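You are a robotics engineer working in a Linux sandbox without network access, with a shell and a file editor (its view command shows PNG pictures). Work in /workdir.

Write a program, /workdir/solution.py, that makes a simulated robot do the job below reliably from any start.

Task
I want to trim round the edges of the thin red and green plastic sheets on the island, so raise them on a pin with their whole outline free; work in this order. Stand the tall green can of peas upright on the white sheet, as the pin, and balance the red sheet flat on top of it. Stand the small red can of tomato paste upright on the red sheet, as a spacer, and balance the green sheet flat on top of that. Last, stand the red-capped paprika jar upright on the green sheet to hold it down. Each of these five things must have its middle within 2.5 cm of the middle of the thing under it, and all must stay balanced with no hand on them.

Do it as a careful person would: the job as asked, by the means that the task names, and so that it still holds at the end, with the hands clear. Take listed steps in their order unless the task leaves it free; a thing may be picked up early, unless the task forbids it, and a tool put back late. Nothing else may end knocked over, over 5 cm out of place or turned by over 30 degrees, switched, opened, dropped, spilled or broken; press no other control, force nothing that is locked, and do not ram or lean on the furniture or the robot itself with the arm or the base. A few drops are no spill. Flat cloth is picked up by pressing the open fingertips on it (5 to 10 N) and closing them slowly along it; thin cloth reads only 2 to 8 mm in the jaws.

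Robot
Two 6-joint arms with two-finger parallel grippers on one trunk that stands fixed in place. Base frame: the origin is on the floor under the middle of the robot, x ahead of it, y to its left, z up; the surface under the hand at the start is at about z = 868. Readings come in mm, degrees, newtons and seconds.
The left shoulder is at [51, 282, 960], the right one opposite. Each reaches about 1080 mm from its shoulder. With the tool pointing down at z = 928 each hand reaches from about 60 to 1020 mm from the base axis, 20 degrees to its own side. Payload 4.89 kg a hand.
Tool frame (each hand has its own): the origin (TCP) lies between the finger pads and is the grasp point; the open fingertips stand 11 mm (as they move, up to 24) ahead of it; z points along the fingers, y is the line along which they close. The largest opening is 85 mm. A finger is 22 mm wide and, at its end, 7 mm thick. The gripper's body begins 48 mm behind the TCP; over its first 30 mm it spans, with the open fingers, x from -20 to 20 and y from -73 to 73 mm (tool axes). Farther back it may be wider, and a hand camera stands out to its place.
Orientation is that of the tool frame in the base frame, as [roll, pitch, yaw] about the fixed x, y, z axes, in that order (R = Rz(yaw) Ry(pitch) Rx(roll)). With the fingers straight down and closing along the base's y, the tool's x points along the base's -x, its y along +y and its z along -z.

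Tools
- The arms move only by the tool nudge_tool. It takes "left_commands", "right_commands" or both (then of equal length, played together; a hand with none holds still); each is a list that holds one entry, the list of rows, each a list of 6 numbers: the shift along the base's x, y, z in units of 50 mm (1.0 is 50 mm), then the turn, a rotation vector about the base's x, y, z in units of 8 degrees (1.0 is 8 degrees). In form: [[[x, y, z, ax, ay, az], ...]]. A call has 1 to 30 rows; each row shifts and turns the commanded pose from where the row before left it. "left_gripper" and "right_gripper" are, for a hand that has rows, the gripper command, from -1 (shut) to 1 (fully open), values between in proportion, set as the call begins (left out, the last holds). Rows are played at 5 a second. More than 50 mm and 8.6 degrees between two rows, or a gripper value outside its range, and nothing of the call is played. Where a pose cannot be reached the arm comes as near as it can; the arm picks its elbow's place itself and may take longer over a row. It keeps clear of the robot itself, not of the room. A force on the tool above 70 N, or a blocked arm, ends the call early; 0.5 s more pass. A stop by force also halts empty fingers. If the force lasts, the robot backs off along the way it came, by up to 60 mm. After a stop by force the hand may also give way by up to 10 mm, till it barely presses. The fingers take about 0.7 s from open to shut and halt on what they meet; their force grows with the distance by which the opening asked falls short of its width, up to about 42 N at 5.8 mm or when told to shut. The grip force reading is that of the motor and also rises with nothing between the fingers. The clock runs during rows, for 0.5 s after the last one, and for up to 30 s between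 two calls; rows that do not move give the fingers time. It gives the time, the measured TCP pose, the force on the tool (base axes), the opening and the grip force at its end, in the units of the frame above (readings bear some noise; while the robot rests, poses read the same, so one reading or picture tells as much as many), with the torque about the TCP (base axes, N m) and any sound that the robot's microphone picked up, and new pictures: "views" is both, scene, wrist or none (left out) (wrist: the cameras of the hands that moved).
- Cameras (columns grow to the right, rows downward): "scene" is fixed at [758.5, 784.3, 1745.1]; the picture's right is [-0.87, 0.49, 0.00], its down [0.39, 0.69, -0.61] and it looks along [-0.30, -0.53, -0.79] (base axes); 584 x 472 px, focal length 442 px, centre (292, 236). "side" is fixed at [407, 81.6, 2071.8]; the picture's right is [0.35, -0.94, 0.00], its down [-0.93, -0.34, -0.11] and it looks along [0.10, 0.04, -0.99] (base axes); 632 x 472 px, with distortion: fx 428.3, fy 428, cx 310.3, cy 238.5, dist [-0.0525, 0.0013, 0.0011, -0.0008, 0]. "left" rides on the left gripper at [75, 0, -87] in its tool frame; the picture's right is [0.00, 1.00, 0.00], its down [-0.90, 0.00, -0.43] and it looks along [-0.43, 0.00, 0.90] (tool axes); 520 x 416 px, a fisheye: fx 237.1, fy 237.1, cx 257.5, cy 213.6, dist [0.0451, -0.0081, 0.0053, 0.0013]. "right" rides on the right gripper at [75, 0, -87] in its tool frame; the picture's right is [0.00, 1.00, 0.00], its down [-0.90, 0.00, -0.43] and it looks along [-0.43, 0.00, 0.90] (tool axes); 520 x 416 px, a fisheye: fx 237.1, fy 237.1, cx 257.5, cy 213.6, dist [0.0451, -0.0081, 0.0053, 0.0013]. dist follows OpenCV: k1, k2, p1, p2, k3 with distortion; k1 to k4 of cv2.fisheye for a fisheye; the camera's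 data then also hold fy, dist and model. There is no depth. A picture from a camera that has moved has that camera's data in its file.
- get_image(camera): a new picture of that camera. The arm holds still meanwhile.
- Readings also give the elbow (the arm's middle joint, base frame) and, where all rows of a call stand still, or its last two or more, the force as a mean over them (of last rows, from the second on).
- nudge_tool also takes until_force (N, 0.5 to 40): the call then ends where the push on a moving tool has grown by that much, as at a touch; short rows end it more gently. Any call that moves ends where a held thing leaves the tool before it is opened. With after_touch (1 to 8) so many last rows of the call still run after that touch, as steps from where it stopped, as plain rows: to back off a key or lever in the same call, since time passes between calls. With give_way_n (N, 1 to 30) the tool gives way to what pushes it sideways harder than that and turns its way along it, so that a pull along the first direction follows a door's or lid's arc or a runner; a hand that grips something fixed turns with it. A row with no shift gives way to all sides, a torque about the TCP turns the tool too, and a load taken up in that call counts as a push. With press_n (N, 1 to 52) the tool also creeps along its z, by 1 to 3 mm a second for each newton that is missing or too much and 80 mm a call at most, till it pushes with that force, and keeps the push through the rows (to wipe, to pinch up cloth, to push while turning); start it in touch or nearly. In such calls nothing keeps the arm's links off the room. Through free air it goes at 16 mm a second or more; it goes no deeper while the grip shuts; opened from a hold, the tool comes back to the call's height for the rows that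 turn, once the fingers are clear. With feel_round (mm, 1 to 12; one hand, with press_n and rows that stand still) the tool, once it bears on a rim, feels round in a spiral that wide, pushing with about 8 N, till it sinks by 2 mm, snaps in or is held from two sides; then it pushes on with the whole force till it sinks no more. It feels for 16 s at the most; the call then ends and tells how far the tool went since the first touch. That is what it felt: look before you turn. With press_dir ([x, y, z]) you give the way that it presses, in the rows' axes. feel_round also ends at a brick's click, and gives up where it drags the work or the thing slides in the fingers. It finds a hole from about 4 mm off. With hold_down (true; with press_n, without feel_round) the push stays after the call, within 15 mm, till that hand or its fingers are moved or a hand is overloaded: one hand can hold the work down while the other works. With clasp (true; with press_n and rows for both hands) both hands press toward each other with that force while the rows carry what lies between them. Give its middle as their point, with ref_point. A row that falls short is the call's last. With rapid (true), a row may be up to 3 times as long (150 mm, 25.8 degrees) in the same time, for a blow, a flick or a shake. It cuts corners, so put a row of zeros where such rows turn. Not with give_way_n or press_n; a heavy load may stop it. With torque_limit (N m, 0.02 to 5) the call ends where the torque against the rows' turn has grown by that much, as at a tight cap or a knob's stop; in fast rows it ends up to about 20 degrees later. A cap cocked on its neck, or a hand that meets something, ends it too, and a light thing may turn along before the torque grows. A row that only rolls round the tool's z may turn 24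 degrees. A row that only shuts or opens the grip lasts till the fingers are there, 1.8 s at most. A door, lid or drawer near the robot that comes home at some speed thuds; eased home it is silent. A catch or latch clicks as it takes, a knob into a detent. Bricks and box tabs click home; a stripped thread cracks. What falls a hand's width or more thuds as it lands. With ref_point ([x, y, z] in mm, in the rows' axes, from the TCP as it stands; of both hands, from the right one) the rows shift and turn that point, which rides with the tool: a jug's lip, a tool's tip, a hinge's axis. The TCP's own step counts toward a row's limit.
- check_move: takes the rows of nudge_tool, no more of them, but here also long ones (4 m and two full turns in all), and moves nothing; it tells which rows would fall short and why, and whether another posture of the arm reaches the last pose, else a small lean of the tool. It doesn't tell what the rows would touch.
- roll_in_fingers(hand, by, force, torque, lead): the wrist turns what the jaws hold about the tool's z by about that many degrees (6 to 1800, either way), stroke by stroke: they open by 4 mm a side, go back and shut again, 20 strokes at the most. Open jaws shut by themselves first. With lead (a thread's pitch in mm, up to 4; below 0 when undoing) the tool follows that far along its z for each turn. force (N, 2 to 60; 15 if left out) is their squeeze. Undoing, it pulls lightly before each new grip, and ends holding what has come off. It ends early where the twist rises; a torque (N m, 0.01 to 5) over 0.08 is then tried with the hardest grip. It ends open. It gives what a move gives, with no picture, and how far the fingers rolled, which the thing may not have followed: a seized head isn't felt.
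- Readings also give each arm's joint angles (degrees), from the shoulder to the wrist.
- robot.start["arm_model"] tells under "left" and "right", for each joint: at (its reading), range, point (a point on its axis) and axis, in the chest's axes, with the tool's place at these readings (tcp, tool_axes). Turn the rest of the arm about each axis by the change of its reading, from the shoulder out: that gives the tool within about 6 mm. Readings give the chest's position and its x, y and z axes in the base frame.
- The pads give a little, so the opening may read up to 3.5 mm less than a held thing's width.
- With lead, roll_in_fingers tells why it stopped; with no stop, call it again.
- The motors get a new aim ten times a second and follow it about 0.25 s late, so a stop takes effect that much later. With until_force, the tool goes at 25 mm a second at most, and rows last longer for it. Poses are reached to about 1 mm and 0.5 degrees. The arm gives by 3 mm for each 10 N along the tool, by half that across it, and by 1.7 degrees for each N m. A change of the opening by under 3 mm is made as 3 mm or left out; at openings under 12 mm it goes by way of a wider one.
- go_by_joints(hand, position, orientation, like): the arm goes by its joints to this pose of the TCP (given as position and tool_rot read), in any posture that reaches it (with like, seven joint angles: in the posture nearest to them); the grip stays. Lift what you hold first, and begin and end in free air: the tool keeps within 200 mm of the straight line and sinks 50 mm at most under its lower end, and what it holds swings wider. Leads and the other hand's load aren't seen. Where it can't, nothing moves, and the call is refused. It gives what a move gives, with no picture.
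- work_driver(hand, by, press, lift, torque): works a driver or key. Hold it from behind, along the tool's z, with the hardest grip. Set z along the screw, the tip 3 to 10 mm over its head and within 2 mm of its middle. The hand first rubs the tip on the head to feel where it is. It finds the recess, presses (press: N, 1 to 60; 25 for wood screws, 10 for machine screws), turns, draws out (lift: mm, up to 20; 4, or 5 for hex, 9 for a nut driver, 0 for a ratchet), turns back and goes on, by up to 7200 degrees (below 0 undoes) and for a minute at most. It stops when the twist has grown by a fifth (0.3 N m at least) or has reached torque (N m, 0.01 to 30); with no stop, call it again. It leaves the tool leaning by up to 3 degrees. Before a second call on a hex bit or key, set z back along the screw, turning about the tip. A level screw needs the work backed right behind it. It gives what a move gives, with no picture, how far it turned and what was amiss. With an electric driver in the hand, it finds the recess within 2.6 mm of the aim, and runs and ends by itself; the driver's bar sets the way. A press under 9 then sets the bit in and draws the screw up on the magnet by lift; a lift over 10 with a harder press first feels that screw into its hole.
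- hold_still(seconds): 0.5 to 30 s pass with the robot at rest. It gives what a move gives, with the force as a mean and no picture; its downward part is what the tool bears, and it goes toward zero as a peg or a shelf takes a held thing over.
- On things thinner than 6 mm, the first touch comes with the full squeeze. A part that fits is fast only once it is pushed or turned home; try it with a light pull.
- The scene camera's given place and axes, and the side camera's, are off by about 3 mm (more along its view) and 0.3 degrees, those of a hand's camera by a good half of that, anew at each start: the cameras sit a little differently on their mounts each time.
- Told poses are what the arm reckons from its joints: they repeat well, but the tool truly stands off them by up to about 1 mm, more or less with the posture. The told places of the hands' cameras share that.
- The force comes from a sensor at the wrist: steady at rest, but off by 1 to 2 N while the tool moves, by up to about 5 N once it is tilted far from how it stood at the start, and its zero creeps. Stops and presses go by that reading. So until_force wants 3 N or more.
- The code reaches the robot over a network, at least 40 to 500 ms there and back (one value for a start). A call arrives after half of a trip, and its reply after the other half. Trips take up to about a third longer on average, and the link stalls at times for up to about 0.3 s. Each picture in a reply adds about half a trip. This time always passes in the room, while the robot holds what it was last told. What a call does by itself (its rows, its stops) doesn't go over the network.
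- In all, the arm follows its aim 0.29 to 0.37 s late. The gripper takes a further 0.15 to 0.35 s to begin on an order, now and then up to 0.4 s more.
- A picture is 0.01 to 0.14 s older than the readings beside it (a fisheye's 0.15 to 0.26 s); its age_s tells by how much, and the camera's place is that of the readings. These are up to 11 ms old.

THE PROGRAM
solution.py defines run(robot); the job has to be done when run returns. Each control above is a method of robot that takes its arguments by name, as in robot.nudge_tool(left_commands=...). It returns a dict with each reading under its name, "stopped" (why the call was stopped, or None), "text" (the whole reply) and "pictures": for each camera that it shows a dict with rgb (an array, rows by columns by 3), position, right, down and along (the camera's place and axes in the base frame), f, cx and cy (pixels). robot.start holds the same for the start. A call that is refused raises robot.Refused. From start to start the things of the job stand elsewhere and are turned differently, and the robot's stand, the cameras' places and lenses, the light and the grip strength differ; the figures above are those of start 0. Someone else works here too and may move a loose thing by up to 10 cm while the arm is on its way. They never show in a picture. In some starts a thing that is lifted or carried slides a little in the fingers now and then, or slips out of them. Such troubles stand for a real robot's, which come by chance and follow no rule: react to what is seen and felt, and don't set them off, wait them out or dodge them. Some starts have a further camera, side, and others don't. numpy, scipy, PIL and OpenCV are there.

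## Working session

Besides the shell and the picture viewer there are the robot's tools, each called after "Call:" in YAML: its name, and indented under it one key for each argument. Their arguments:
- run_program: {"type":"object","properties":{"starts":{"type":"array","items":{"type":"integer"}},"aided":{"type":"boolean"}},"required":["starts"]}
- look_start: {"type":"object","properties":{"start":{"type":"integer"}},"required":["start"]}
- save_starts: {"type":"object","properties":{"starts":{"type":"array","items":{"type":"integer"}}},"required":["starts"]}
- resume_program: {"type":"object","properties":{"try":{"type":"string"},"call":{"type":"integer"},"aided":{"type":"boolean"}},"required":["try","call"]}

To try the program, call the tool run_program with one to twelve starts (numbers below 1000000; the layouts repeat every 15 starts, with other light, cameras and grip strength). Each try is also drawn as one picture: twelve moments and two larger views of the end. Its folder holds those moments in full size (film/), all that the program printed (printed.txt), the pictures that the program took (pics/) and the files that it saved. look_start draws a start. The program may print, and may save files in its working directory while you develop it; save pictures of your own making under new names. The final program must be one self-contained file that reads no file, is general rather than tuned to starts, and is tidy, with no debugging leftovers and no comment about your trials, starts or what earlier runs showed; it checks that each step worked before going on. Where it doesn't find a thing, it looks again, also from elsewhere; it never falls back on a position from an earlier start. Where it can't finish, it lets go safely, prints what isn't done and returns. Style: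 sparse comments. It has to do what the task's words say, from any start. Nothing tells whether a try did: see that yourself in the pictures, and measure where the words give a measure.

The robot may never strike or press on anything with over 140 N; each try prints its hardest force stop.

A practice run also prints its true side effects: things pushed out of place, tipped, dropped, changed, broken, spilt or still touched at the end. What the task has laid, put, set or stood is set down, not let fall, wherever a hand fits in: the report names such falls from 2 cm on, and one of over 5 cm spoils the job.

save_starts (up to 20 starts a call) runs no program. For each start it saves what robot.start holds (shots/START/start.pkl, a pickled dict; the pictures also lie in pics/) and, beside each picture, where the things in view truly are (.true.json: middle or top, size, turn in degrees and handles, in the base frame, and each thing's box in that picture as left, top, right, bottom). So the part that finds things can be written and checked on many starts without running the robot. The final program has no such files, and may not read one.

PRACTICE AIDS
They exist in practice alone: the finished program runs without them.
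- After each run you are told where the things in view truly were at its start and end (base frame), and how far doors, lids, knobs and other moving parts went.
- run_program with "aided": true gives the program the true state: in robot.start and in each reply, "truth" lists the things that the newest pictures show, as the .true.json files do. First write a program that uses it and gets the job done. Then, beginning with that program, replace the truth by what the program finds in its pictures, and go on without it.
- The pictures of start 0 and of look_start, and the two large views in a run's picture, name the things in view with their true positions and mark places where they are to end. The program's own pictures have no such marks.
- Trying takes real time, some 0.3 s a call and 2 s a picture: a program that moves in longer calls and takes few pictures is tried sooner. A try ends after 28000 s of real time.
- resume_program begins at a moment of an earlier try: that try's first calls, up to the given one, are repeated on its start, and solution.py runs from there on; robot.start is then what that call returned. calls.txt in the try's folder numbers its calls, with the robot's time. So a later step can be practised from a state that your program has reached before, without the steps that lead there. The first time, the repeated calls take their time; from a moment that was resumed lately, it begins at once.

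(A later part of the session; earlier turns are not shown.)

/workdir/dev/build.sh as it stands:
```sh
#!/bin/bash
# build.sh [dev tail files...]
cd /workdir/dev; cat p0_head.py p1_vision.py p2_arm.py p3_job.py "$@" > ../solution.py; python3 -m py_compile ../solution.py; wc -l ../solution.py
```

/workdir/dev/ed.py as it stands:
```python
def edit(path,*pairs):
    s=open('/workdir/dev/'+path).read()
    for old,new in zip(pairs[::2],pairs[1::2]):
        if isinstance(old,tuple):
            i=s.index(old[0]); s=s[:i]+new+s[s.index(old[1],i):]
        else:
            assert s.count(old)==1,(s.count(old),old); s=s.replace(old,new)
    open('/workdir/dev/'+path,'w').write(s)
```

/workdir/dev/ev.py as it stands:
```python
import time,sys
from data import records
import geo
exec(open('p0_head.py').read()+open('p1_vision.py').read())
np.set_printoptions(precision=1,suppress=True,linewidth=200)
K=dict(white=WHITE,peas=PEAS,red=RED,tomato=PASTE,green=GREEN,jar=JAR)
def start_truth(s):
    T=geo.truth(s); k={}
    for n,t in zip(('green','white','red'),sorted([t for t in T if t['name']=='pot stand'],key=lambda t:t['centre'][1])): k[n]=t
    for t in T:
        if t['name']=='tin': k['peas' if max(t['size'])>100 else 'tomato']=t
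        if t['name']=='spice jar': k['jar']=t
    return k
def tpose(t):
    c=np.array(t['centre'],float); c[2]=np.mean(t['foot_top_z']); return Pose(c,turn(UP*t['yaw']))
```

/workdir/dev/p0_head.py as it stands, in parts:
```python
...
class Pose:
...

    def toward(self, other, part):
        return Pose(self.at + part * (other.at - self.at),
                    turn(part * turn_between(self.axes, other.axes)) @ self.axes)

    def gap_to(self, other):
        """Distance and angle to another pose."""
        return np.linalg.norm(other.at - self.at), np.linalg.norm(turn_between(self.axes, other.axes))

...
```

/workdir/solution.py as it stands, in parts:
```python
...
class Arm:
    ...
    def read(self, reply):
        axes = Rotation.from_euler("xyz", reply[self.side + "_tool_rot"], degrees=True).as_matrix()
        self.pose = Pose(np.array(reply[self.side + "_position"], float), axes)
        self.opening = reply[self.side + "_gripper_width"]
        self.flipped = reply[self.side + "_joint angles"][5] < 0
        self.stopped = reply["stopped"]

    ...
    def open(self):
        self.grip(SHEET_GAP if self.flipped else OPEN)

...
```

Call:
run_program:
  starts: [48,50,51,54,55,57,59,63]

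```text
start 48: the program ran to its end; ended at 311 s after 191 calls; force stops 0; side effects: none; picture: runs/012_start48/film.png
truly, at the start (base frame, mm): tin middle [710.0, 271.0, 922.0], turned 0.0 degrees; pot stand middle [556.0, 98.0, 871.0], turned 78.0 degrees; pot stand middle [543.0, 354.0, 871.0], turned 0.0 degrees; tin middle [629.0, 576.0, 903.0], turned 15.0 degrees; pot stand middle [634.0, -108.0, 871.0], turned 0.0 degrees; spice jar middle [519.0, -479.0, 915.0], turned 11.0 degrees; orange half middle [819.0, 529.0, 889.0], turned 20.0 degrees; walnut middle [814.0, 362.0, 883.0], turned 12.0 degrees; walnut middle [817.0, 310.0, 886.0], turned 4.0 degrees; orange half middle [819.0, 611.0, 889.0], turned 48.0 degrees; walnut middle [860.0, 352.0, 886.0], turned 6.0 degrees; nut dish middle [860.0, 331.0, 880.0], turned 0.0 degrees; small tray middle [860.0, 570.0, 874.0], turned 0.0 degrees; ball of mince middle [844.0, -59.0, 895.0], turned -96.0 degrees; walnut middle [865.0, 302.0, 884.0], turned 4.0 degrees; orange half middle [901.0, 529.0, 889.0], turned 32.0 degrees
truly, at the end (base frame, mm): tin middle [554.0, 98.0, 928.0], turned 0.0 degrees; pot stand middle [556.0, 98.0, 871.0], turned 78.0 degrees; pot stand middle [554.0, 98.0, 985.0], turned 1.0 degrees; tin middle [556.0, 99.0, 1023.0], turned 15.0 degrees; pot stand middle [554.0, 98.0, 1061.0], turned 0.0 degrees; spice jar middle [557.0, 98.0, 1111.0], turned 11.0 degrees
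truly, parts that move: nut cracker lever turns from 0 (shut) to 62 (open) degrees: -0 at the start, -0 to -0 on the way, -0 at the end; bowl cupboard left door turns from 0 (shut) to 105 (open) degrees: 0 at the start, 0 to 0 on the way, 0 at the end
clock 310.8 calls 191

start 50: the program ran to its end; ended at 374 s after 224 calls; force stops 0; side effects: none; picture: runs/012_start50/film.png
truly, at the start (base frame, mm): tin middle [685.0, 239.0, 922.0], turned 107.0 degrees; pot stand middle [561.0, -120.0, 871.0], turned 161.0 degrees; pot stand middle [510.0, 130.0, 871.0], turned 0.0 degrees; tin middle [445.0, 390.0, 903.0], turned 121.0 degrees; pot stand middle [559.0, -370.0, 871.0], turned 0.0 degrees; spice jar middle [495.0, -637.0, 915.0], turned 36.0 degrees; ball of mince middle [794.0, -280.0, 895.0], turned -96.0 degrees; ball of mince middle [816.0, -333.0, 895.0], turned 82.0 degrees; walnut middle [764.0, 141.0, 883.0], turned 12.0 degrees; walnut middle [767.0, 89.0, 886.0], turned 4.0 degrees; plate middle [820.0, -300.0, 879.0], turned 0.0 degrees; ball of mince middle [850.0, -287.0, 895.0], turned 73.0 degrees; walnut middle [810.0, 131.0, 886.0], turned 6.0 degrees; nut dish middle [810.0, 110.0, 880.0], turned 0.0 degrees; walnut middle [815.0, 81.0, 884.0], turned 4.0 degrees; walnut middle [845.0, 122.0, 884.0], turned -12.0 degrees
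truly, at the end (base frame, mm): pot stand middle [561.0, -120.0, 871.0], turned 161.0 degrees; pot stand middle [560.0, -118.0, 985.0], turned 0.0 degrees; tin middle [562.0, -119.0, 1023.0], turned 130.0 degrees; pot stand middle [563.0, -119.0, 1061.0], turned 0.0 degrees; spice jar middle [565.0, -119.0, 1111.0], turned 36.0 degrees
truly, parts that move: nut cracker lever turns from 0 (shut) to 62 (open) degrees: -0 at the start, -0 to -0 on the way, -0 at the end; tool chest top drawer slides from 0 (shut) to 224 (open) mm: 0 at the start, 0 to 0 on the way, 0 at the end
Setback: stopped in row 3 (left hand): the held thing left the tool
clock 374.0 calls 224

start 51: the program ran to its end; ended at 434 s after 308 calls; force stops 0; side effects: none; picture: runs/012_start51/film.png
truly, at the start (base frame, mm): tin middle [710.0, 214.0, 922.0], turned 121.0 degrees; pot stand middle [592.0, 76.0, 871.0], turned 2.0 degrees; pot stand middle [583.0, 387.0, 871.0], turned 0.0 degrees; tin middle [543.0, 530.0, 903.0], turned -113.0 degrees; pot stand middle [609.0, -104.0, 871.0], turned 0.0 degrees; spice jar middle [500.0, -387.0, 915.0], turned 117.0 degrees; orange half middle [819.0, 529.0, 889.0], turned 20.0 degrees; walnut middle [814.0, 350.0, 883.0], turned 12.0 degrees; walnut middle [817.0, 298.0, 886.0], turned 4.0 degrees; orange half middle [819.0, 611.0, 889.0], turned 48.0 degrees; ball of mince middle [844.0, -71.0, 895.0], turned -96.0 degrees
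truly, at the end (base frame, mm): tin middle [593.0, 75.0, 928.0], turned 121.0 degrees; pot stand middle [592.0, 76.0, 871.0], turned 2.0 degrees; pot stand middle [592.0, 75.0, 985.0], turned -3.0 degrees; tin middle [594.0, 75.0, 1023.0], turned -163.0 degrees; pot stand middle [594.0, 75.0, 1061.0], turned -1.0 degrees; spice jar middle [598.0, 75.0, 1111.0], turned 116.0 degrees
truly, parts that move: nut cracker lever turns from 0 (shut) to 62 (open) degrees: -0 at the start, -0 to -0 on the way, -0 at the end; tool chest top drawer slides from 0 (shut) to 224 (open) mm: 0 at the start, 0 to 0 on the way, 0 at the end
Setback: stopped in row 4 (left hand): the held thing left the tool
Setback: stopped in row 4 (left hand): the held thing left the tool
clock 434.1 calls 308

start 54: the program ran to its end; ended at 299 s after 191 calls; force stops 0; side effects: none; picture: runs/012_start54/film.png
truly, at the start (base frame, mm): tin middle [588.0, 279.0, 922.0], turned -178.0 degrees; pot stand middle [545.0, 45.0, 871.0], turned 162.0 degrees; pot stand middle [567.0, 439.0, 871.0], turned 0.0 degrees; tin middle [707.0, 635.0, 903.0], turned -150.0 degrees; pot stand middle [587.0, -141.0, 871.0], turned 0.0 degrees; spice jar middle [831.0, -352.0, 915.0], turned 130.0 degrees; walnut middle [814.0, 330.0, 883.0], turned 12.0 degrees; orange half middle [819.0, 529.0, 889.0], turned 20.0 degrees; walnut middle [817.0, 278.0, 886.0], turned 4.0 degrees
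truly, at the end (base frame, mm): tin middle [544.0, 45.0, 928.0], turned -178.0 degrees; pot stand middle [545.0, 45.0, 871.0], turned 162.0 degrees; pot stand middle [544.0, 44.0, 985.0], turned 1.0 degrees; tin middle [546.0, 44.0, 1023.0], turned -151.0 degrees; pot stand middle [546.0, 45.0, 1061.0], turned 1.0 degrees; spice jar middle [549.0, 45.0, 1111.0], turned 130.0 degrees
truly, parts that move: tool chest top drawer slides from 0 (shut) to 224 (open) mm: 0 at the start, 0 to 0 on the way, 0 at the end; dial scale pan slides from -1 (shut) to 20 (open) mm: 0 at the start, 0 to 0 on the way, 0 at the end; patty press lever turns from 0 (shut) to 80 (open) degrees: -0 at the start, -0 to -0 on the way, -0 at the end; dial scale needle turns from -15 (shut) to 310 (open) degrees: 0.1 at the start, 0.1 to 0.1 on the way, 0.1 at the end
clock 298.7 calls 191

start 55: the program ran to its end; ended at 363 s after 195 calls; force stops 0; side effects: none; picture: runs/012_start55/film.png
truly, at the start (base frame, mm): tin middle [739.0, 262.0, 922.0], turned -42.0 degrees; pot stand middle [630.0, 70.0, 871.0], turned 2.0 degrees; pot stand middle [652.0, 408.0, 871.0], turned 0.0 degrees; tin middle [694.0, 612.0, 903.0], turned -39.0 degrees; pot stand middle [582.0, -121.0, 871.0], turned 0.0 degrees; spice jar middle [707.0, -349.0, 915.0], turned 117.0 degrees; orange half middle [869.0, 529.0, 889.0], turned 20.0 degrees
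truly, at the end (base frame, mm): tin middle [630.0, 70.0, 928.0], turned -42.0 degrees; pot stand middle [630.0, 70.0, 871.0], turned 2.0 degrees; pot stand middle [631.0, 70.0, 985.0], turned 0.0 degrees; tin middle [633.0, 70.0, 1023.0], turned -39.0 degrees; pot stand middle [632.0, 70.0, 1061.0], turned -1.0 degrees; spice jar middle [635.0, 71.0, 1111.0], turned 117.0 degrees
truly, parts that move: nut cracker lever turns from 0 (shut) to 62 (open) degrees: -0 at the start, -0 to -0 on the way, -0 at the end; tool chest top drawer slides from 0 (shut) to 224 (open) mm: 0 at the start, 0 to 0 on the way, 0 at the end
clock 362.9 calls 195

start 57: the program ran to its end; ended at 319 s after 198 calls; force stops 0; side effects: none; picture: runs/012_start57/film.png
truly, at the start (base frame, mm): tin middle [717.0, 194.0, 922.0], turned -155.0 degrees; pot stand middle [623.0, -9.0, 871.0], turned 62.0 degrees; pot stand middle [542.0, 261.0, 871.0], turned 0.0 degrees; tin middle [631.0, 496.0, 903.0], turned -140.0 degrees; pot stand middle [547.0, -380.0, 871.0], turned 0.0 degrees; spice jar middle [794.0, -407.0, 915.0], turned 30.0 degrees; walnut middle [814.0, 278.0, 883.0], turned 12.0 degrees; walnut middle [817.0, 226.0, 886.0], turned 4.0 degrees; walnut middle [860.0, 268.0, 886.0], turned 6.0 degrees; nut dish middle [860.0, 247.0, 880.0], turned 0.0 degrees; walnut middle [865.0, 218.0, 884.0], turned 4.0 degrees; orange half middle [819.0, 479.0, 889.0], turned 20.0 degrees; ball of mince middle [844.0, -143.0, 895.0], turned -96.0 degrees; walnut middle [895.0, 259.0, 884.0], turned -12.0 degrees; walnut middle [903.0, 226.0, 886.0], turned 3.0 degrees; ball of mince middle [866.0, -196.0, 895.0], turned 82.0 degrees
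truly, at the end (base frame, mm): tin middle [622.0, -9.0, 928.0], turned -155.0 degrees; pot stand middle [623.0, -9.0, 871.0], turned 62.0 degrees; pot stand middle [623.0, -10.0, 985.0], turned 0.0 degrees; tin middle [625.0, -10.0, 1023.0], turned -140.0 degrees; pot stand middle [626.0, -9.0, 1061.0], turned 0.0 degrees; spice jar middle [629.0, -9.0, 1111.0], turned 29.0 degrees
truly, parts that move: nut cracker lever turns from 0 (shut) to 62 (open) degrees: -0 at the start, -0 to -0 on the way, -0 at the end; bowl cupboard left door turns from 0 (shut) to 105 (open) degrees: 0 at the start, 0 to 0 on the way, 0 at the end; bowl cupboard right door turns from 0 (shut) to 105 (open) degrees: 0 at the start, 0 to 0 on the way, 0 at the end; dial scale needle turns from -15 (shut) to 310 (open) degrees: 0.1 at the start, 0.1 to 0.1 on the way, 0.1 at the end; dial scale pan slides from -1 (shut) to 20 (open) mm: 0 at the start, 0 to 0 on the way, 0 at the end
clock 319.0 calls 198

start 59: the program ran to its end; ended at 372 s after 235 calls; force stops 0; side effects: none; picture: runs/012_start59/film.png
truly, at the start (base frame, mm): tin middle [765.0, 256.0, 922.0], turned 101.0 degrees; pot stand middle [628.0, -4.0, 871.0], turned -12.0 degrees; pot stand middle [594.0, 296.0, 871.0], turned 0.0 degrees; tin middle [620.0, 437.0, 903.0], turned -113.0 degrees; pot stand middle [599.0, -195.0, 871.0], turned 0.0 degrees; spice jar middle [658.0, -477.0, 915.0], turned -1.0 degrees; walnut middle [864.0, 241.0, 883.0], turned 12.0 degrees; orange half middle [869.0, 579.0, 889.0], turned 20.0 degrees; walnut middle [867.0, 189.0, 886.0], turned 4.0 degrees; walnut middle [910.0, 231.0, 886.0], turned 6.0 degrees; nut dish middle [910.0, 210.0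, 880.0], turned 0.0 degrees; orange half middle [869.0, 661.0, 889.0], turned 48.0 degrees; walnut middle [915.0, 181.0, 884.0], turned 4.0 degrees; walnut middle [945.0, 222.0, 884.0], turned -12.0 degrees; small tray middle [910.0, 620.0, 874.0], turned 0.0 degrees; orange half middle [951.0, 579.0, 889.0], turned 32.0 degrees
truly, at the end (base frame, mm): tin middle [629.0, -5.0, 928.0], turned 103.0 degrees; pot stand middle [628.0, -4.0, 871.0], turned -12.0 degrees; pot stand middle [629.0, -6.0, 985.0], turned 0.0 degrees; tin middle [631.0, -7.0, 1023.0], turned -103.0 degrees; pot stand middle [630.0, -7.0, 1061.0], turned 0.0 degrees; spice jar middle [633.0, -7.0, 1111.0], turned -8.0 degrees
truly, parts that move: nut cracker lever turns from 0 (shut) to 62 (open) degrees: -0 at the start, -0 to -0 on the way, -0 at the end; bowl cupboard left door turns from 0 (shut) to 105 (open) degrees: 0 at the start, 0 to 0 on the way, 0 at the end; bowl cupboard right door turns from 0 (shut) to 105 (open) degrees: 0 at the start, 0 to 0 on the way, 0 at the end
Setback: stopped in row 3 (left hand): the held thing left the tool
clock 372.0 calls 235

start 63: the program ran to its end; ended at 351 s after 226 calls; force stops 0; side effects: none; picture: runs/012_start63/film.png
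truly, at the start (base frame, mm): tin middle [710.0, 271.0, 922.0], turned 0.0 degrees; pot stand middle [556.0, 98.0, 871.0], turned 78.0 degrees; pot stand middle [543.0, 354.0, 871.0], turned 0.0 degrees; tin middle [629.0, 576.0, 903.0], turned 15.0 degrees; pot stand middle [634.0, -108.0, 871.0], turned 0.0 degrees; spice jar middle [519.0, -479.0, 915.0], turned 11.0 degrees
truly, at the end (base frame, mm): tin middle [556.0, 97.0, 928.0], turned -2.0 degrees; pot stand middle [556.0, 98.0, 871.0], turned 78.0 degrees; pot stand middle [557.0, 97.0, 985.0], turned 0.0 degrees; tin middle [558.0, 97.0, 1023.0], turned 23.0 degrees; pot stand middle [557.0, 98.0, 1061.0], turned -1.0 degrees; spice jar middle [558.0, 98.0, 1111.0], turned 11.0 degrees
truly, parts that move: nut cracker lever turns from 0 (shut) to 62 (open) degrees: -0 at the start, -0 to -0 on the way, -0 at the end; bowl cupboard left door turns from 0 (shut) to 105 (open) degrees: 0 at the start, 0 to 0 on the way, 0 at the end
Setback: stopped in row 3 (left hand): the held thing left the tool
Setback: the hand met something on its way to the can of peas
clock 350.9 calls 226
```

```bash
cd /workdir; for s in 50 51 59 63; do grep -B1 -A1 "SETBACK stopped" runs/012_start$s/log.txt | grep -E "stop |put_back" | cut -c1-82 | paste - - | sed "s/^/$s /"; done; grep -B5 -A6 "hand met" runs/012_start63/log.txt | cut -c1-150; ls runs/012_start63 runs/012_start63/film | tr '\n' ' '; grep -n "" runs/012_start63/calls.txt | sed -n 1,3p
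```

```text
50 [94 t166]    stop left [444.5, 388.9, 976.3] [0.8, 0.3, -0.1] 42.8 stopped in row 	[94 t166] put_back can of tomato paste 42.8
51 [109 t159]    stop left [549.3, 243.2, 1060.6] [-0.4, 0.5, -0.4] 43.2 stopped in r	[109 t159] put_back can of tomato paste 43.2
51 [160 t217]    stop left [571.6, 156.7, 1060.9] [0.4, 0.1, 0.1] 0.0 stopped in row 	[160 t217] put_back can of tomato paste 0.0
59 [105 t173]    stop left [618.3, 439.5, 975.3] [-0.6, 0.4, -0.5] 43.2 stopped in ro	[105 t173] put_back can of tomato paste 43.2
63 [16 t27]    stop left [707.9, 268.9, 1014.3] [-0.2, -0.7, 0.1] 61.2 stopped in row	[16 t27] put_back can of peas 61.2
[28 t40]    search can of peas 3 868 [708.  259.6 922. ] 0 q 0.58
[28 t40]    search can of peas 3 lying [769.8 288.6 904.5] -161 q 0.26
[31 t45]    search can of peas 1 868 [708.5 260.8 922. ] 0 q 0.73
[33 t46]    fit can of peas [708.5 260.7 922. ] d [ 0.1 -0.1  0. ] yaw 0 tilt 0 q 0.74
[35 t50]    stop left [708.3, 260.8, 986.9] [0.2, -1.2, 1.5] 85.2 stopped in row 7 (left hand): the force on the tool changed by as much as w
[35 t50] SETBACK the hand met something on its way to the can of peas
[37 t54] review 1
[40 t57]    search white sheet 1 868 [553.2  95.4 871. ] 78 q 0.93
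[43 t61]    search can of peas 1 868 [697.  317.8 922. ] 0 q 0.73
[46 t64]    search can of peas 1 868 [697.9 319.3 922. ] 0 q 0.67
[48 t65]    fit can of peas [697.4 319.6 922. ] d [-0.5  0.3  0. ] yaw 0 tilt 0 q 0.71
[52 t71]    fit can of peas [697.3 318.6 922. ] d [-0.1 -0.9  0. ] yaw 0 tilt 0 q 0.73
runs/012_start63: calls.txt film film.png log.txt pics printed.txt solution.py  runs/012_start63/film: 00_0s.png 01_25s.png 02_41s.png 03_63s.png 04_88s.png 05_105s.png 06_134s.png 07_159s.png 08_197s.png 09_249s.png 10_289s.png 11_351s.png 1:1 7.4 s nudge_tool
2:2 9.6 s nudge_tool
3:3 10.7 s hold_still
```

View /workdir/runs/012_start50/film.png

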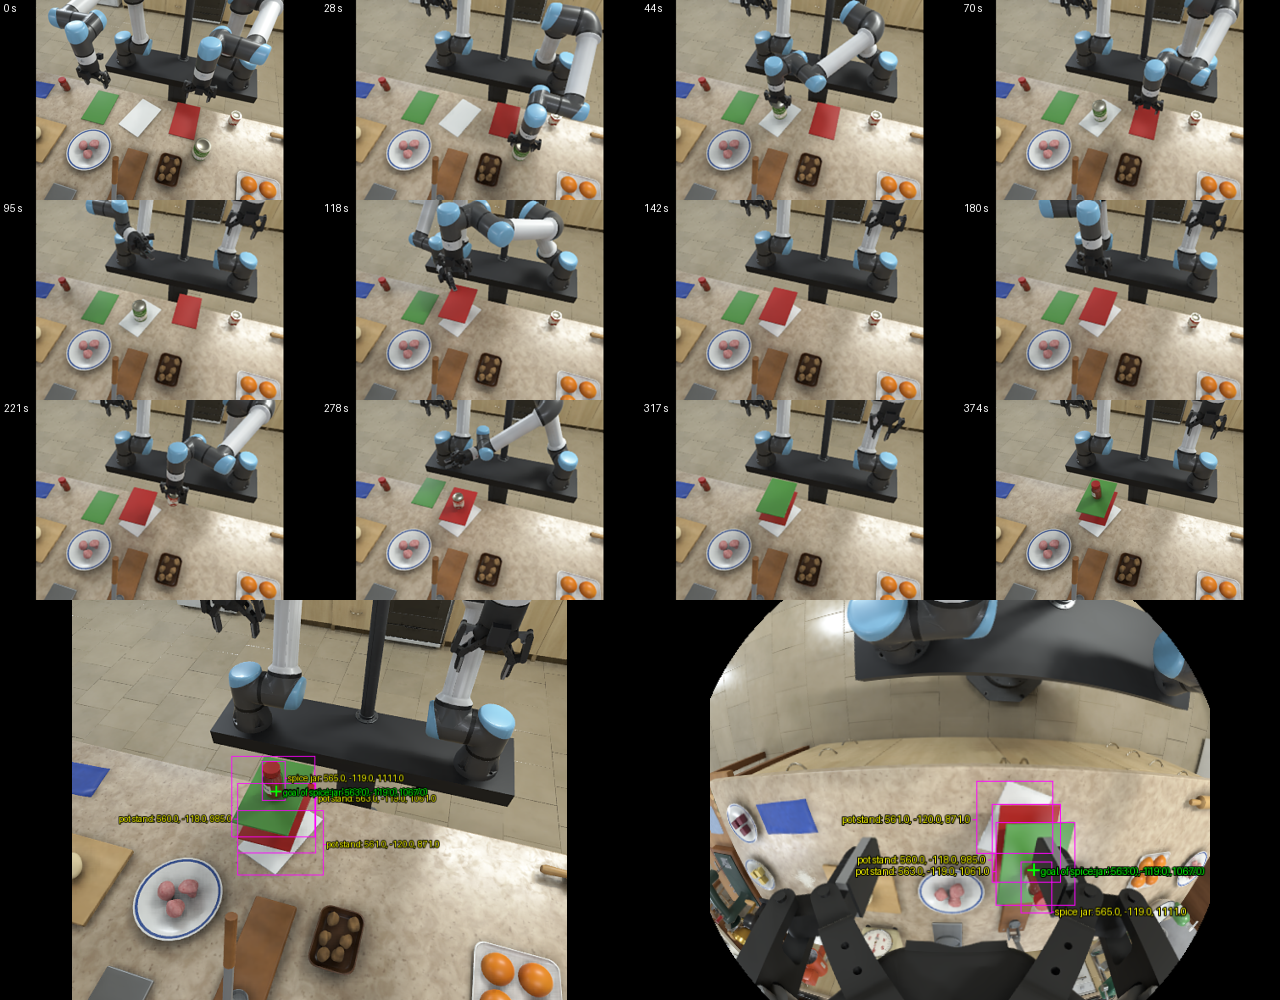

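```bash
cd /workdir; awk '/^\[160 /{f=1} f' runs/012_start51/log.txt | head -24 | cut -c1-150
```

```text
[160 t217]    stop left [571.6, 156.7, 1060.9] [0.4, 0.1, 0.1] 0.0 stopped in row 4 (left hand): the held thing left the tool; the commanded p
[160 t217] SETBACK stopped in row 4 (left hand): the held thing left the tool; the commanded pose is now the 
[160 t217] put_back can of tomato paste 0.0
[162 t218] SETBACK the can of tomato paste is not in the fingers
[164 t223] review 3
[167 t227]    fit red sheet [594.4  73.5 985. ] d [-0.1  0.   0. ] yaw -3 tilt 0 q 0.95
[172 t229]    search can of tomato paste 3 868 [774.7 547.8 903. ] 0 q 0.23
[172 t229]    search can of tomato paste 3 988 [ 553.8  143.7 1023. ] 0 q 0.10
[172 t229]    search can of tomato paste 3 lying [563.2 269.  894.5] 81 q 0.76
[175 t236]    search can of tomato paste 1 868 [550.2 317.3 903. ] 0 q 0.15
[175 t236]    search can of tomato paste 1 988 [ 588.3  157.8 1023. ] 0 q 0.16
[175 t236]    search can of tomato paste 1 lying [564.4 271.5 894.5] 86 q 0.90
[179 t242]    fit can of tomato paste [561.4 272.6 894.5] d [-3.   1.1  0. ] yaw 86 tilt 90 q 0.89
[183 t247]    fit can of tomato paste [561.  272.5 894.5] d [-0.4 -0.1  0. ] yaw 85 tilt 90 q 0.85
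[183 t247] transfer can of tomato paste left lean 45 edge 454.0 way [[565, 284, 976], [548, 277, 976], [548, 277, 941]]
[187 t252]    fit can of tomato paste [563.6 271.6 969.3] d [-0.3 -0.2 -0.5] yaw 132 tilt 90 q 0.85
[190 t257]    fit can of tomato paste [554.6 280.9 964.8] d [0.7 0.5 1. ] yaw 27 tilt 1 q 0.84
[193 t260]    fit can of tomato paste [554.8 280.4 928.8] d [1.2 0.6 1.2] yaw 26 tilt 1 q 0.82
[195 t264]    stop left [548.2, 277.1, 917.2] [-1.0, 0.6, 1.1] 53.5 stopped in row 15 (left hand): the force on the tool changed by as much as 
[202 t274]    search can of tomato paste 1 868 [554.9 280.  903. ] 0 q 0.69
[204 t275]    fit can of tomato paste [554.8 279.9 903. ] d [-0.1 -0.   0. ] yaw 0 tilt 0 q 0.68
[208 t281]    fit can of tomato paste [554.3 279.7 903. ] d [-0.5 -0.2  0. ] yaw 0 tilt 0 q 0.81
[208 t281] transfer can of tomato paste left lean 0 edge 454.0 way [[554, 279, 976], [549, 242, 976], [549, 242, 1061], [594, 73, 1061]]
[212 t286]    fit can of tomato paste [554.4 279.2 960.6] d [ 1.2 -0.8 -1.9] yaw 0 tilt 1 q 0.76
```

```bash
cd /workdir/dev; ./build.sh; python3 - <<'E'
import ast,re
s=open('../solution.py').read(); t=ast.parse(s)
names=set()
for n in ast.walk(t):
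    if isinstance(n,(ast.FunctionDef,ast.ClassDef)): names.add(n.name)
    if isinstance(n,ast.Name) and isinstance(n.ctx,ast.Store): names.add(n.id)
    if isinstance(n,ast.Attribute) and isinstance(n.ctx,ast.Store): names.add(n.attr)
    if isinstance(n,ast.alias): names.add(n.asname or n.name)
print([n for n in names if len(re.findall(r'\b'+n+r'\b',s))<2])
for f in ast.walk(t):
    if isinstance(f,ast.FunctionDef):
        st={n.id for n in ast.walk(f) if isinstance(n,ast.Name) and isinstance(n.ctx,ast.Store)}|{a.arg for a in f.args.args}
        ld={n.id for n in ast.walk(f) if isinstance(n,ast.Name) and isinstance(n.ctx,ast.Load)}
        if st-ld-{'_','self'}: print(f.name,st-ld-{'_','self'})
E
grep -nE "open\(|truth|pickle|trial|start [0-9]" ../solution.py
```

```text
1036 ../solution.py
['run', '__matmul__']
484:    def open(self):
496:        self.open()
911:        arm.open()
```

```bash
cd /workdir/dev; grep -c "\.toward(" ../solution.py; python3 - <<'E'
from ed import edit
edit('p0_head.py',("    def toward(self","    def gap_to(self"),"")
import ast
s=open('../solution.py').read(); t=ast.parse(s)
used={n.id for n in ast.walk(t) if isinstance(n,ast.Name) and isinstance(n.ctx,ast.Load)}|{n.attr for n in ast.walk(t) if isinstance(n,ast.Attribute) and isinstance(n.ctx,ast.Load)}
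print([n.name for n in ast.walk(t) if isinstance(n,(ast.FunctionDef,ast.ClassDef)) and n.name not in used],[n.attr for n in ast.walk(t) if isinstance(n,ast.Attribute) and isinstance(n.ctx,ast.Store) and n.attr not in used])
E
./build.sh; python3 mock.py real "range(15)"; md5sum ../solution.py
```

```text
0
['run', '__matmul__', 'toward', '__init__', '__init__', '__init__', '__init__'] []
1032 ../solution.py
bad 0
a8ae3758bff4cdf72f12efd54dadc261  ../solution.py
```

Call:
run_program:
  starts: [1500,1501,1502,1503,1504,1505,1506,1507,1508,1509]

```text
start 1500: the program ran to its end; ended at 349 s after 191 calls; force stops 0; side effects: none; picture: runs/013_start1500/film.png
truly, at the start (base frame, mm): tin middle [570.0, 147.0, 922.0], turned -92.0 degrees; pot stand middle [631.0, -4.0, 871.0], turned 178.0 degrees; pot stand middle [592.0, 293.0, 871.0], turned 0.0 degrees; tin middle [576.0, 604.0, 903.0], turned -178.0 degrees; pot stand middle [648.0, -208.0, 871.0], turned 0.0 degrees; spice jar middle [617.0, -509.0, 915.0], turned -92.0 degrees; ball of mince middle [894.0, -180.0, 895.0], turned -96.0 degrees; ball of mince middle [916.0, -233.0, 895.0], turned 82.0 degrees
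truly, at the end (base frame, mm): tin middle [632.0, -3.0, 928.0], turned -92.0 degrees; pot stand middle [631.0, -4.0, 871.0], turned 178.0 degrees; pot stand middle [632.0, -3.0, 985.0], turned 0.0 degrees; tin middle [634.0, -4.0, 1023.0], turned -178.0 degrees; pot stand middle [632.0, -4.0, 1061.0], turned 0.0 degrees; spice jar middle [634.0, -4.0, 1111.0], turned -91.0 degrees
truly, parts that move: bowl cupboard left door turns from 0 (shut) to 105 (open) degrees: 0 at the start, 0 to 0 on the way, 0 at the end; tool chest third drawer slides from 0 (shut) to 224 (open) mm: 0 at the start, 0 to 0 on the way, 0 at the end; bowl cupboard right door turns from 0 (shut) to 105 (open) degrees: 0 at the start, 0 to 0 on the way, 0 at the end

start 1501: the program ran to its end; ended at 346 s after 197 calls; force stops 0; side effects: none; picture: runs/013_start1501/film.png
truly, at the start (base frame, mm): tin middle [714.0, 315.0, 922.0], turned -88.0 degrees; pot stand middle [610.0, 112.0, 871.0], turned 0.0 degrees; pot stand middle [548.0, 270.0, 871.0], turned 0.0 degrees; tin middle [641.0, 527.0, 903.0], turned -176.0 degrees; pot stand middle [628.0, -55.0, 871.0], turned 0.0 degrees; spice jar middle [646.0, -216.0, 915.0], turned -102.0 degrees
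truly, at the end (base frame, mm): tin middle [610.0, 111.0, 928.0], turned -87.0 degrees; pot stand middle [610.0, 112.0, 871.0], turned 0.0 degrees; pot stand middle [610.0, 112.0, 985.0], turned 0.0 degrees; tin middle [611.0, 111.0, 1023.0], turned -177.0 degrees; pot stand middle [610.0, 112.0, 1061.0], turned 0.0 degrees; spice jar middle [611.0, 111.0, 1111.0], turned -100.0 degrees
truly, parts that move: bowl cupboard left door turns from 0 (shut) to 105 (open) degrees: 0 at the start, 0 to 0 on the way, 0 at the end; tool chest top drawer slides from 0 (shut) to 224 (open) mm: 0 at the start, 0 to 0 on the way, 0 at the end; nut cracker lever turns from 0 (shut) to 62 (open) degrees: -0 at the start, -0 to -0 on the way, -0 at the end

start 1502: the program ran to its end; ended at 316 s after 203 calls; force stops 0; side effects: none; picture: runs/013_start1502/film.png
truly, at the start (base frame, mm): tin middle [660.0, 50.0, 922.0], turned 0.0 degrees; pot stand middle [559.0, -102.0, 871.0], turned -172.0 degrees; pot stand middle [572.0, 170.0, 871.0], turned 0.0 degrees; tin middle [687.0, 324.0, 903.0], turned 110.0 degrees; pot stand middle [541.0, -291.0, 871.0], turned 0.0 degrees; spice jar middle [638.0, -541.0, 915.0], turned 140.0 degrees; walnut middle [764.0, 141.0, 883.0], turned 12.0 degrees; walnut middle [767.0, 89.0, 886.0], turned 4.0 degrees; walnut middle [810.0, 131.0, 886.0], turned 6.0 degrees; nut dish middle [810.0, 110.0, 880.0], turned 0.0 degrees; walnut middle [815.0, 81.0, 884.0], turned 4.0 degrees; walnut middle [845.0, 122.0, 884.0], turned -12.0 degrees; walnut middle [853.0, 89.0, 886.0], turned 3.0 degrees; ball of mince middle [794.0, -280.0, 895.0], turned -96.0 degrees; ball of mince middle [816.0, -333.0,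 895.0], turned 82.0 degrees
truly, at the end (base frame, mm): tin middle [558.0, -103.0, 928.0], turned 0.0 degrees; pot stand middle [559.0, -102.0, 871.0], turned -172.0 degrees; pot stand middle [558.0, -103.0, 985.0], turned 1.0 degrees; tin middle [559.0, -102.0, 1023.0], turned 108.0 degrees; pot stand middle [559.0, -102.0, 1061.0], turned 1.0 degrees; spice jar middle [561.0, -102.0, 1111.0], turned 139.0 degrees
truly, parts that move: nut cracker lever turns from 0 (shut) to 62 (open) degrees: -0 at the start, -0 to -0 on the way, -0 at the end

start 1503: the program ran to its end; ended at 308 s after 193 calls; force stops 0; side effects: none; picture: runs/013_start1503/film.png
truly, at the start (base frame, mm): tin middle [710.0, 271.0, 922.0], turned 0.0 degrees; pot stand middle [556.0, 98.0, 871.0], turned 78.0 degrees; pot stand middle [543.0, 354.0, 871.0], turned 0.0 degrees; tin middle [629.0, 576.0, 903.0], turned 15.0 degrees; pot stand middle [634.0, -108.0, 871.0], turned 0.0 degrees; spice jar middle [519.0, -479.0, 915.0], turned 11.0 degrees; walnut middle [814.0, 362.0, 883.0], turned 12.0 degrees; walnut middle [817.0, 310.0, 886.0], turned 4.0 degrees; orange half middle [819.0, 529.0, 889.0], turned 20.0 degrees; walnut middle [860.0, 352.0, 886.0], turned 6.0 degrees; nut dish middle [860.0, 331.0, 880.0], turned 0.0 degrees; walnut middle [865.0, 302.0, 884.0], turned 4.0 degrees; walnut middle [895.0, 343.0, 884.0], turned -12.0 degrees; orange half middle [819.0, 611.0, 889.0], turned 48.0 degrees; walnut middle [903.0, 310.0, 886.0], turned 3.0 degrees; small tray middle [860.0, 570.0, 874.0], turned 0.0 degrees
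truly, at the end (base frame, mm): tin middle [556.0, 97.0, 928.0], turned 0.0 degrees; pot stand middle [556.0, 98.0, 871.0], turned 78.0 degrees; pot stand middle [556.0, 98.0, 985.0], turned 0.0 degrees; tin middle [558.0, 98.0, 1023.0], turned 15.0 degrees; pot stand middle [556.0, 98.0, 1061.0], turned 0.0 degrees; spice jar middle [559.0, 99.0, 1111.0], turned 11.0 degrees
truly, parts that move: nut cracker lever turns from 0 (shut) to 62 (open) degrees: -0 at the start, -0 to -0 on the way, -0 at the end; bowl cupboard left door turns from 0 (shut) to 105 (open) degrees: 0 at the start, 0 to 0 on the way, 0 at the end; tool chest top drawer slides from 0 (shut) to 224 (open) mm: 0 at the start, 0 to 0 on the way, 0 at the end

start 1504: the program ran to its end; ended at 335 s after 215 calls; force stops 0; side effects: none; picture: runs/013_start1504/film.png
truly, at the start (base frame, mm): tin middle [454.0, 255.0, 922.0], turned 147.0 degrees; pot stand middle [539.0, 80.0, 871.0], turned -13.0 degrees; pot stand middle [511.0, 429.0, 871.0], turned 0.0 degrees; tin middle [580.0, 569.0, 903.0], turned 49.0 degrees; pot stand middle [495.0, -155.0, 871.0], turned 0.0 degrees; spice jar middle [532.0, -497.0, 915.0], turned -40.0 degrees; ball of mince middle [794.0, -94.0, 895.0], turned -96.0 degrees; walnut middle [764.0, 327.0, 883.0], turned 12.0 degrees; walnut middle [767.0, 275.0, 886.0], turned 4.0 degrees; orange half middle [769.0, 529.0, 889.0], turned 20.0 degrees; ball of mince middle [816.0, -147.0, 895.0], turned 82.0 degrees; walnut middle [810.0, 317.0, 886.0], turned 6.0 degrees; plate middle [820.0, -114.0, 879.0], turned 0.0 degrees; nut dish middle [810.0, 296.0, 880.0], turned 0.0 degrees; ball of mince middle [850.0, -101.0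, 895.0], turned 73.0 degrees; walnut middle [815.0, 267.0, 884.0], turned 4.0 degrees
truly, at the end (base frame, mm): tin middle [538.0, 79.0, 928.0], turned 146.0 degrees; pot stand middle [539.0, 80.0, 871.0], turned -13.0 degrees; pot stand middle [538.0, 79.0, 985.0], turned 0.0 degrees; tin middle [540.0, 80.0, 1023.0], turned 49.0 degrees; pot stand middle [541.0, 79.0, 1061.0], turned 0.0 degrees; spice jar middle [542.0, 79.0, 1111.0], turned -40.0 degrees
truly, parts that move: nut cracker lever turns from 0 (shut) to 62 (open) degrees: -0 at the start, -0 to -0 on the way, -0 at the end
Setback: the can of peas has moved

start 1505: the program ran to its end; ended at 347 s after 203 calls; force stops 0; side effects: none; picture: runs/013_start1505/film.png
truly, at the start (base frame, mm): tin middle [685.0, 239.0, 922.0], turned 107.0 degrees; pot stand middle [561.0, -120.0, 871.0], turned 161.0 degrees; pot stand middle [510.0, 130.0, 871.0], turned 0.0 degrees; tin middle [445.0, 390.0, 903.0], turned 121.0 degrees; pot stand middle [559.0, -370.0, 871.0], turned 0.0 degrees; spice jar middle [495.0, -637.0, 915.0], turned 36.0 degrees; ball of mince middle [794.0, -280.0, 895.0], turned -96.0 degrees; walnut middle [764.0, 141.0, 883.0], turned 12.0 degrees; walnut middle [767.0, 89.0, 886.0], turned 4.0 degrees; ball of mince middle [816.0, -333.0, 895.0], turned 82.0 degrees; walnut middle [810.0, 131.0, 886.0], turned 6.0 degrees; plate middle [820.0, -300.0, 879.0], turned 0.0 degrees; ball of mince middle [850.0, -287.0, 895.0], turned 73.0 degrees; nut dish middle [810.0, 110.0, 880.0], turned 0.0 degrees; walnut middle [815.0, 81.0, 884.0], turned 4.0 degrees; walnut middle [845.0, 122.0, 884.0], turned -12.0 degrees
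truly, at the end (base frame, mm): tin middle [560.0, -119.0, 928.0], turned 104.0 degrees; pot stand middle [561.0, -120.0, 871.0], turned 161.0 degrees; pot stand middle [560.0, -119.0, 985.0], turned 0.0 degrees; tin middle [561.0, -120.0, 1023.0], turned 121.0 degrees; pot stand middle [562.0, -119.0, 1061.0], turned 0.0 degrees; spice jar middle [564.0, -119.0, 1111.0], turned 38.0 degrees
truly, parts that move: bowl cupboard left door turns from 0 (shut) to 105 (open) degrees: 0 at the start, 0 to 0 on the way, 0 at the end; tool chest top drawer slides from 0 (shut) to 224 (open) mm: 0 at the start, 0 to 0 on the way, 0 at the end; nut cracker lever turns from 0 (shut) to 62 (open) degrees: -0 at the start, -0 to -0 on the way, -0 at the end; bowl cupboard right door turns from 0 (shut) to 105 (open) degrees: 0 at the start, 0 to 0 on the way, 0 at the end; linen chest top drawer slides from 0 (shut) to 224 (open) mm: -0 at the start, -0 to -0 on the way, -0 at the end

start 1506: the program ran to its end; ended at 290 s after 202 calls; force stops 0; side effects: none; picture: runs/013_start1506/film.png
truly, at the start (base frame, mm): tin middle [710.0, 214.0, 922.0], turned 121.0 degrees; pot stand middle [592.0, 76.0, 871.0], turned 2.0 degrees; pot stand middle [583.0, 387.0, 871.0], turned 0.0 degrees; tin middle [543.0, 530.0, 903.0], turned -113.0 degrees; pot stand middle [609.0, -104.0, 871.0], turned 0.0 degrees; spice jar middle [500.0, -387.0, 915.0], turned 117.0 degrees; walnut middle [814.0, 350.0, 883.0], turned 12.0 degrees; walnut middle [817.0, 298.0, 886.0], turned 4.0 degrees; orange half middle [819.0, 529.0, 889.0], turned 20.0 degrees; walnut middle [860.0, 340.0, 886.0], turned 6.0 degrees; nut dish middle [860.0, 319.0, 880.0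], turned 0.0 degrees; ball of mince middle [844.0, -71.0, 895.0], turned -96.0 degrees
truly, at the end (base frame, mm): tin middle [592.0, 75.0, 928.0], turned 121.0 degrees; pot stand middle [592.0, 76.0, 871.0], turned 2.0 degrees; pot stand middle [591.0, 75.0, 985.0], turned 0.0 degrees; tin middle [592.0, 76.0, 1023.0], turned -113.0 degrees; pot stand middle [591.0, 75.0, 1061.0], turned 0.0 degrees; spice jar middle [593.0, 75.0, 1111.0], turned 117.0 degrees
truly, parts that move: nut cracker lever turns from 0 (shut) to 62 (open) degrees: -0 at the start, -0 to -0 on the way, -0 at the end; tool chest top drawer slides from 0 (shut) to 224 (open) mm: 0 at the start, 0 to 0 on the way, 0 at the end

start 1507: the program ran to its end; ended at 400 s after 223 calls; force stops 0; side effects: none; picture: runs/013_start1507/film.png
truly, at the start (base frame, mm): tin middle [733.0, 383.0, 922.0], turned 3.0 degrees; pot stand middle [629.0, 158.0, 871.0], turned 19.0 degrees; pot stand middle [528.0, 425.0, 871.0], turned 0.0 degrees; tin middle [538.0, 580.0, 903.0], turned -156.0 degrees; pot stand middle [610.0, -151.0, 871.0], turned 0.0 degrees; spice jar middle [673.0, -344.0, 915.0], turned -124.0 degrees
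truly, at the end (base frame, mm): tin middle [628.0, 157.0, 928.0], turned 0.0 degrees; pot stand middle [629.0, 158.0, 871.0], turned 19.0 degrees; pot stand middle [627.0, 158.0, 985.0], turned 1.0 degrees; tin middle [629.0, 158.0, 1023.0], turned -155.0 degrees; pot stand middle [628.0, 157.0, 1061.0], turned 0.0 degrees; spice jar middle [631.0, 157.0, 1111.0], turned -124.0 degrees
truly, parts that move: nut cracker lever turns from 0 (shut) to 62 (open) degrees: -0 at the start, -0 to -0 on the way, -0 at the end; tool chest top drawer slides from 0 (shut) to 224 (open) mm: 0 at the start, 0 to 0 on the way, 0 at the end; tool chest third drawer slides from 0 (shut) to 224 (open) mm: 0 at the start, 0 to 0 on the way, 0 at the end
Setback: stopped in row 3 (left hand): the held thing left the tool

start 1508: the program ran to its end; ended at 306 s after 197 calls; force stops 0; side effects: none; picture: runs/013_start1508/film.png
truly, at the start (base frame, mm): tin middle [734.0, 212.0, 922.0], turned 60.0 degrees; pot stand middle [624.0, -34.0, 871.0], turned 56.0 degrees; pot stand middle [580.0, 432.0, 871.0], turned 0.0 degrees; tin middle [739.0, 534.0, 903.0], turned 119.0 degrees; pot stand middle [585.0, -252.0, 871.0], turned 0.0 degrees; spice jar middle [617.0, -371.0, 915.0], turned -14.0 degrees; ball of mince middle [894.0, -180.0, 895.0], turned -96.0 degrees
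truly, at the end (base frame, mm): tin middle [623.0, -34.0, 928.0], turned 59.0 degrees; pot stand middle [624.0, -34.0, 871.0], turned 56.0 degrees; pot stand middle [623.0, -33.0, 985.0], turned 0.0 degrees; tin middle [626.0, -34.0, 1023.0], turned 122.0 degrees; pot stand middle [626.0, -33.0, 1061.0], turned 0.0 degrees; spice jar middle [630.0, -34.0, 1111.0], turned -13.0 degrees
truly, parts that move: nut cracker lever turns from 0 (shut) to 62 (open) degrees: -0 at the start, -0 to -0 on the way, -0 at the end

start 1509: the program ran to its end; ended at 331 s after 217 calls; force stops 0; side effects: none; picture: runs/013_start1509/film.png
truly, at the start (base frame, mm): tin middle [588.0, 279.0, 922.0], turned -178.0 degrees; pot stand middle [545.0, 45.0, 871.0], turned 162.0 degrees; pot stand middle [567.0, 439.0, 871.0], turned 0.0 degrees; tin middle [707.0, 635.0, 903.0], turned -150.0 degrees; pot stand middle [587.0, -141.0, 871.0], turned 0.0 degrees; spice jar middle [831.0, -352.0, 915.0], turned 130.0 degrees
truly, at the end (base frame, mm): tin middle [543.0, 45.0, 928.0], turned -178.0 degrees; pot stand middle [545.0, 45.0, 871.0], turned 162.0 degrees; pot stand middle [543.0, 45.0, 985.0], turned 0.0 degrees; tin middle [544.0, 46.0, 1023.0], turned -150.0 degrees; pot stand middle [546.0, 45.0, 1061.0], turned 0.0 degrees; spice jar middle [548.0, 45.0, 1111.0], turned 130.0 degrees
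truly, parts that move: tool chest top drawer slides from 0 (shut) to 224 (open) mm: 0 at the start, 0 to 0 on the way, 0 at the end; bowl cupboard left door turns from 0 (shut) to 105 (open) degrees: 0 at the start, 0 to 0 on the way, 0 at the end; dial scale pan slides from -1 (shut) to 20 (open) mm: 0 at the start, 0 to 0 on the way, 0 at the end; patty press lever turns from 0 (shut) to 80 (open) degrees: -0 at the start, -0 to -0 on the way, -0 at the end; dial scale needle turns from -15 (shut) to 310 (open) degrees: 0.1 at the start, 0.1 to 0.1 on the way, 0.1 at the end
```

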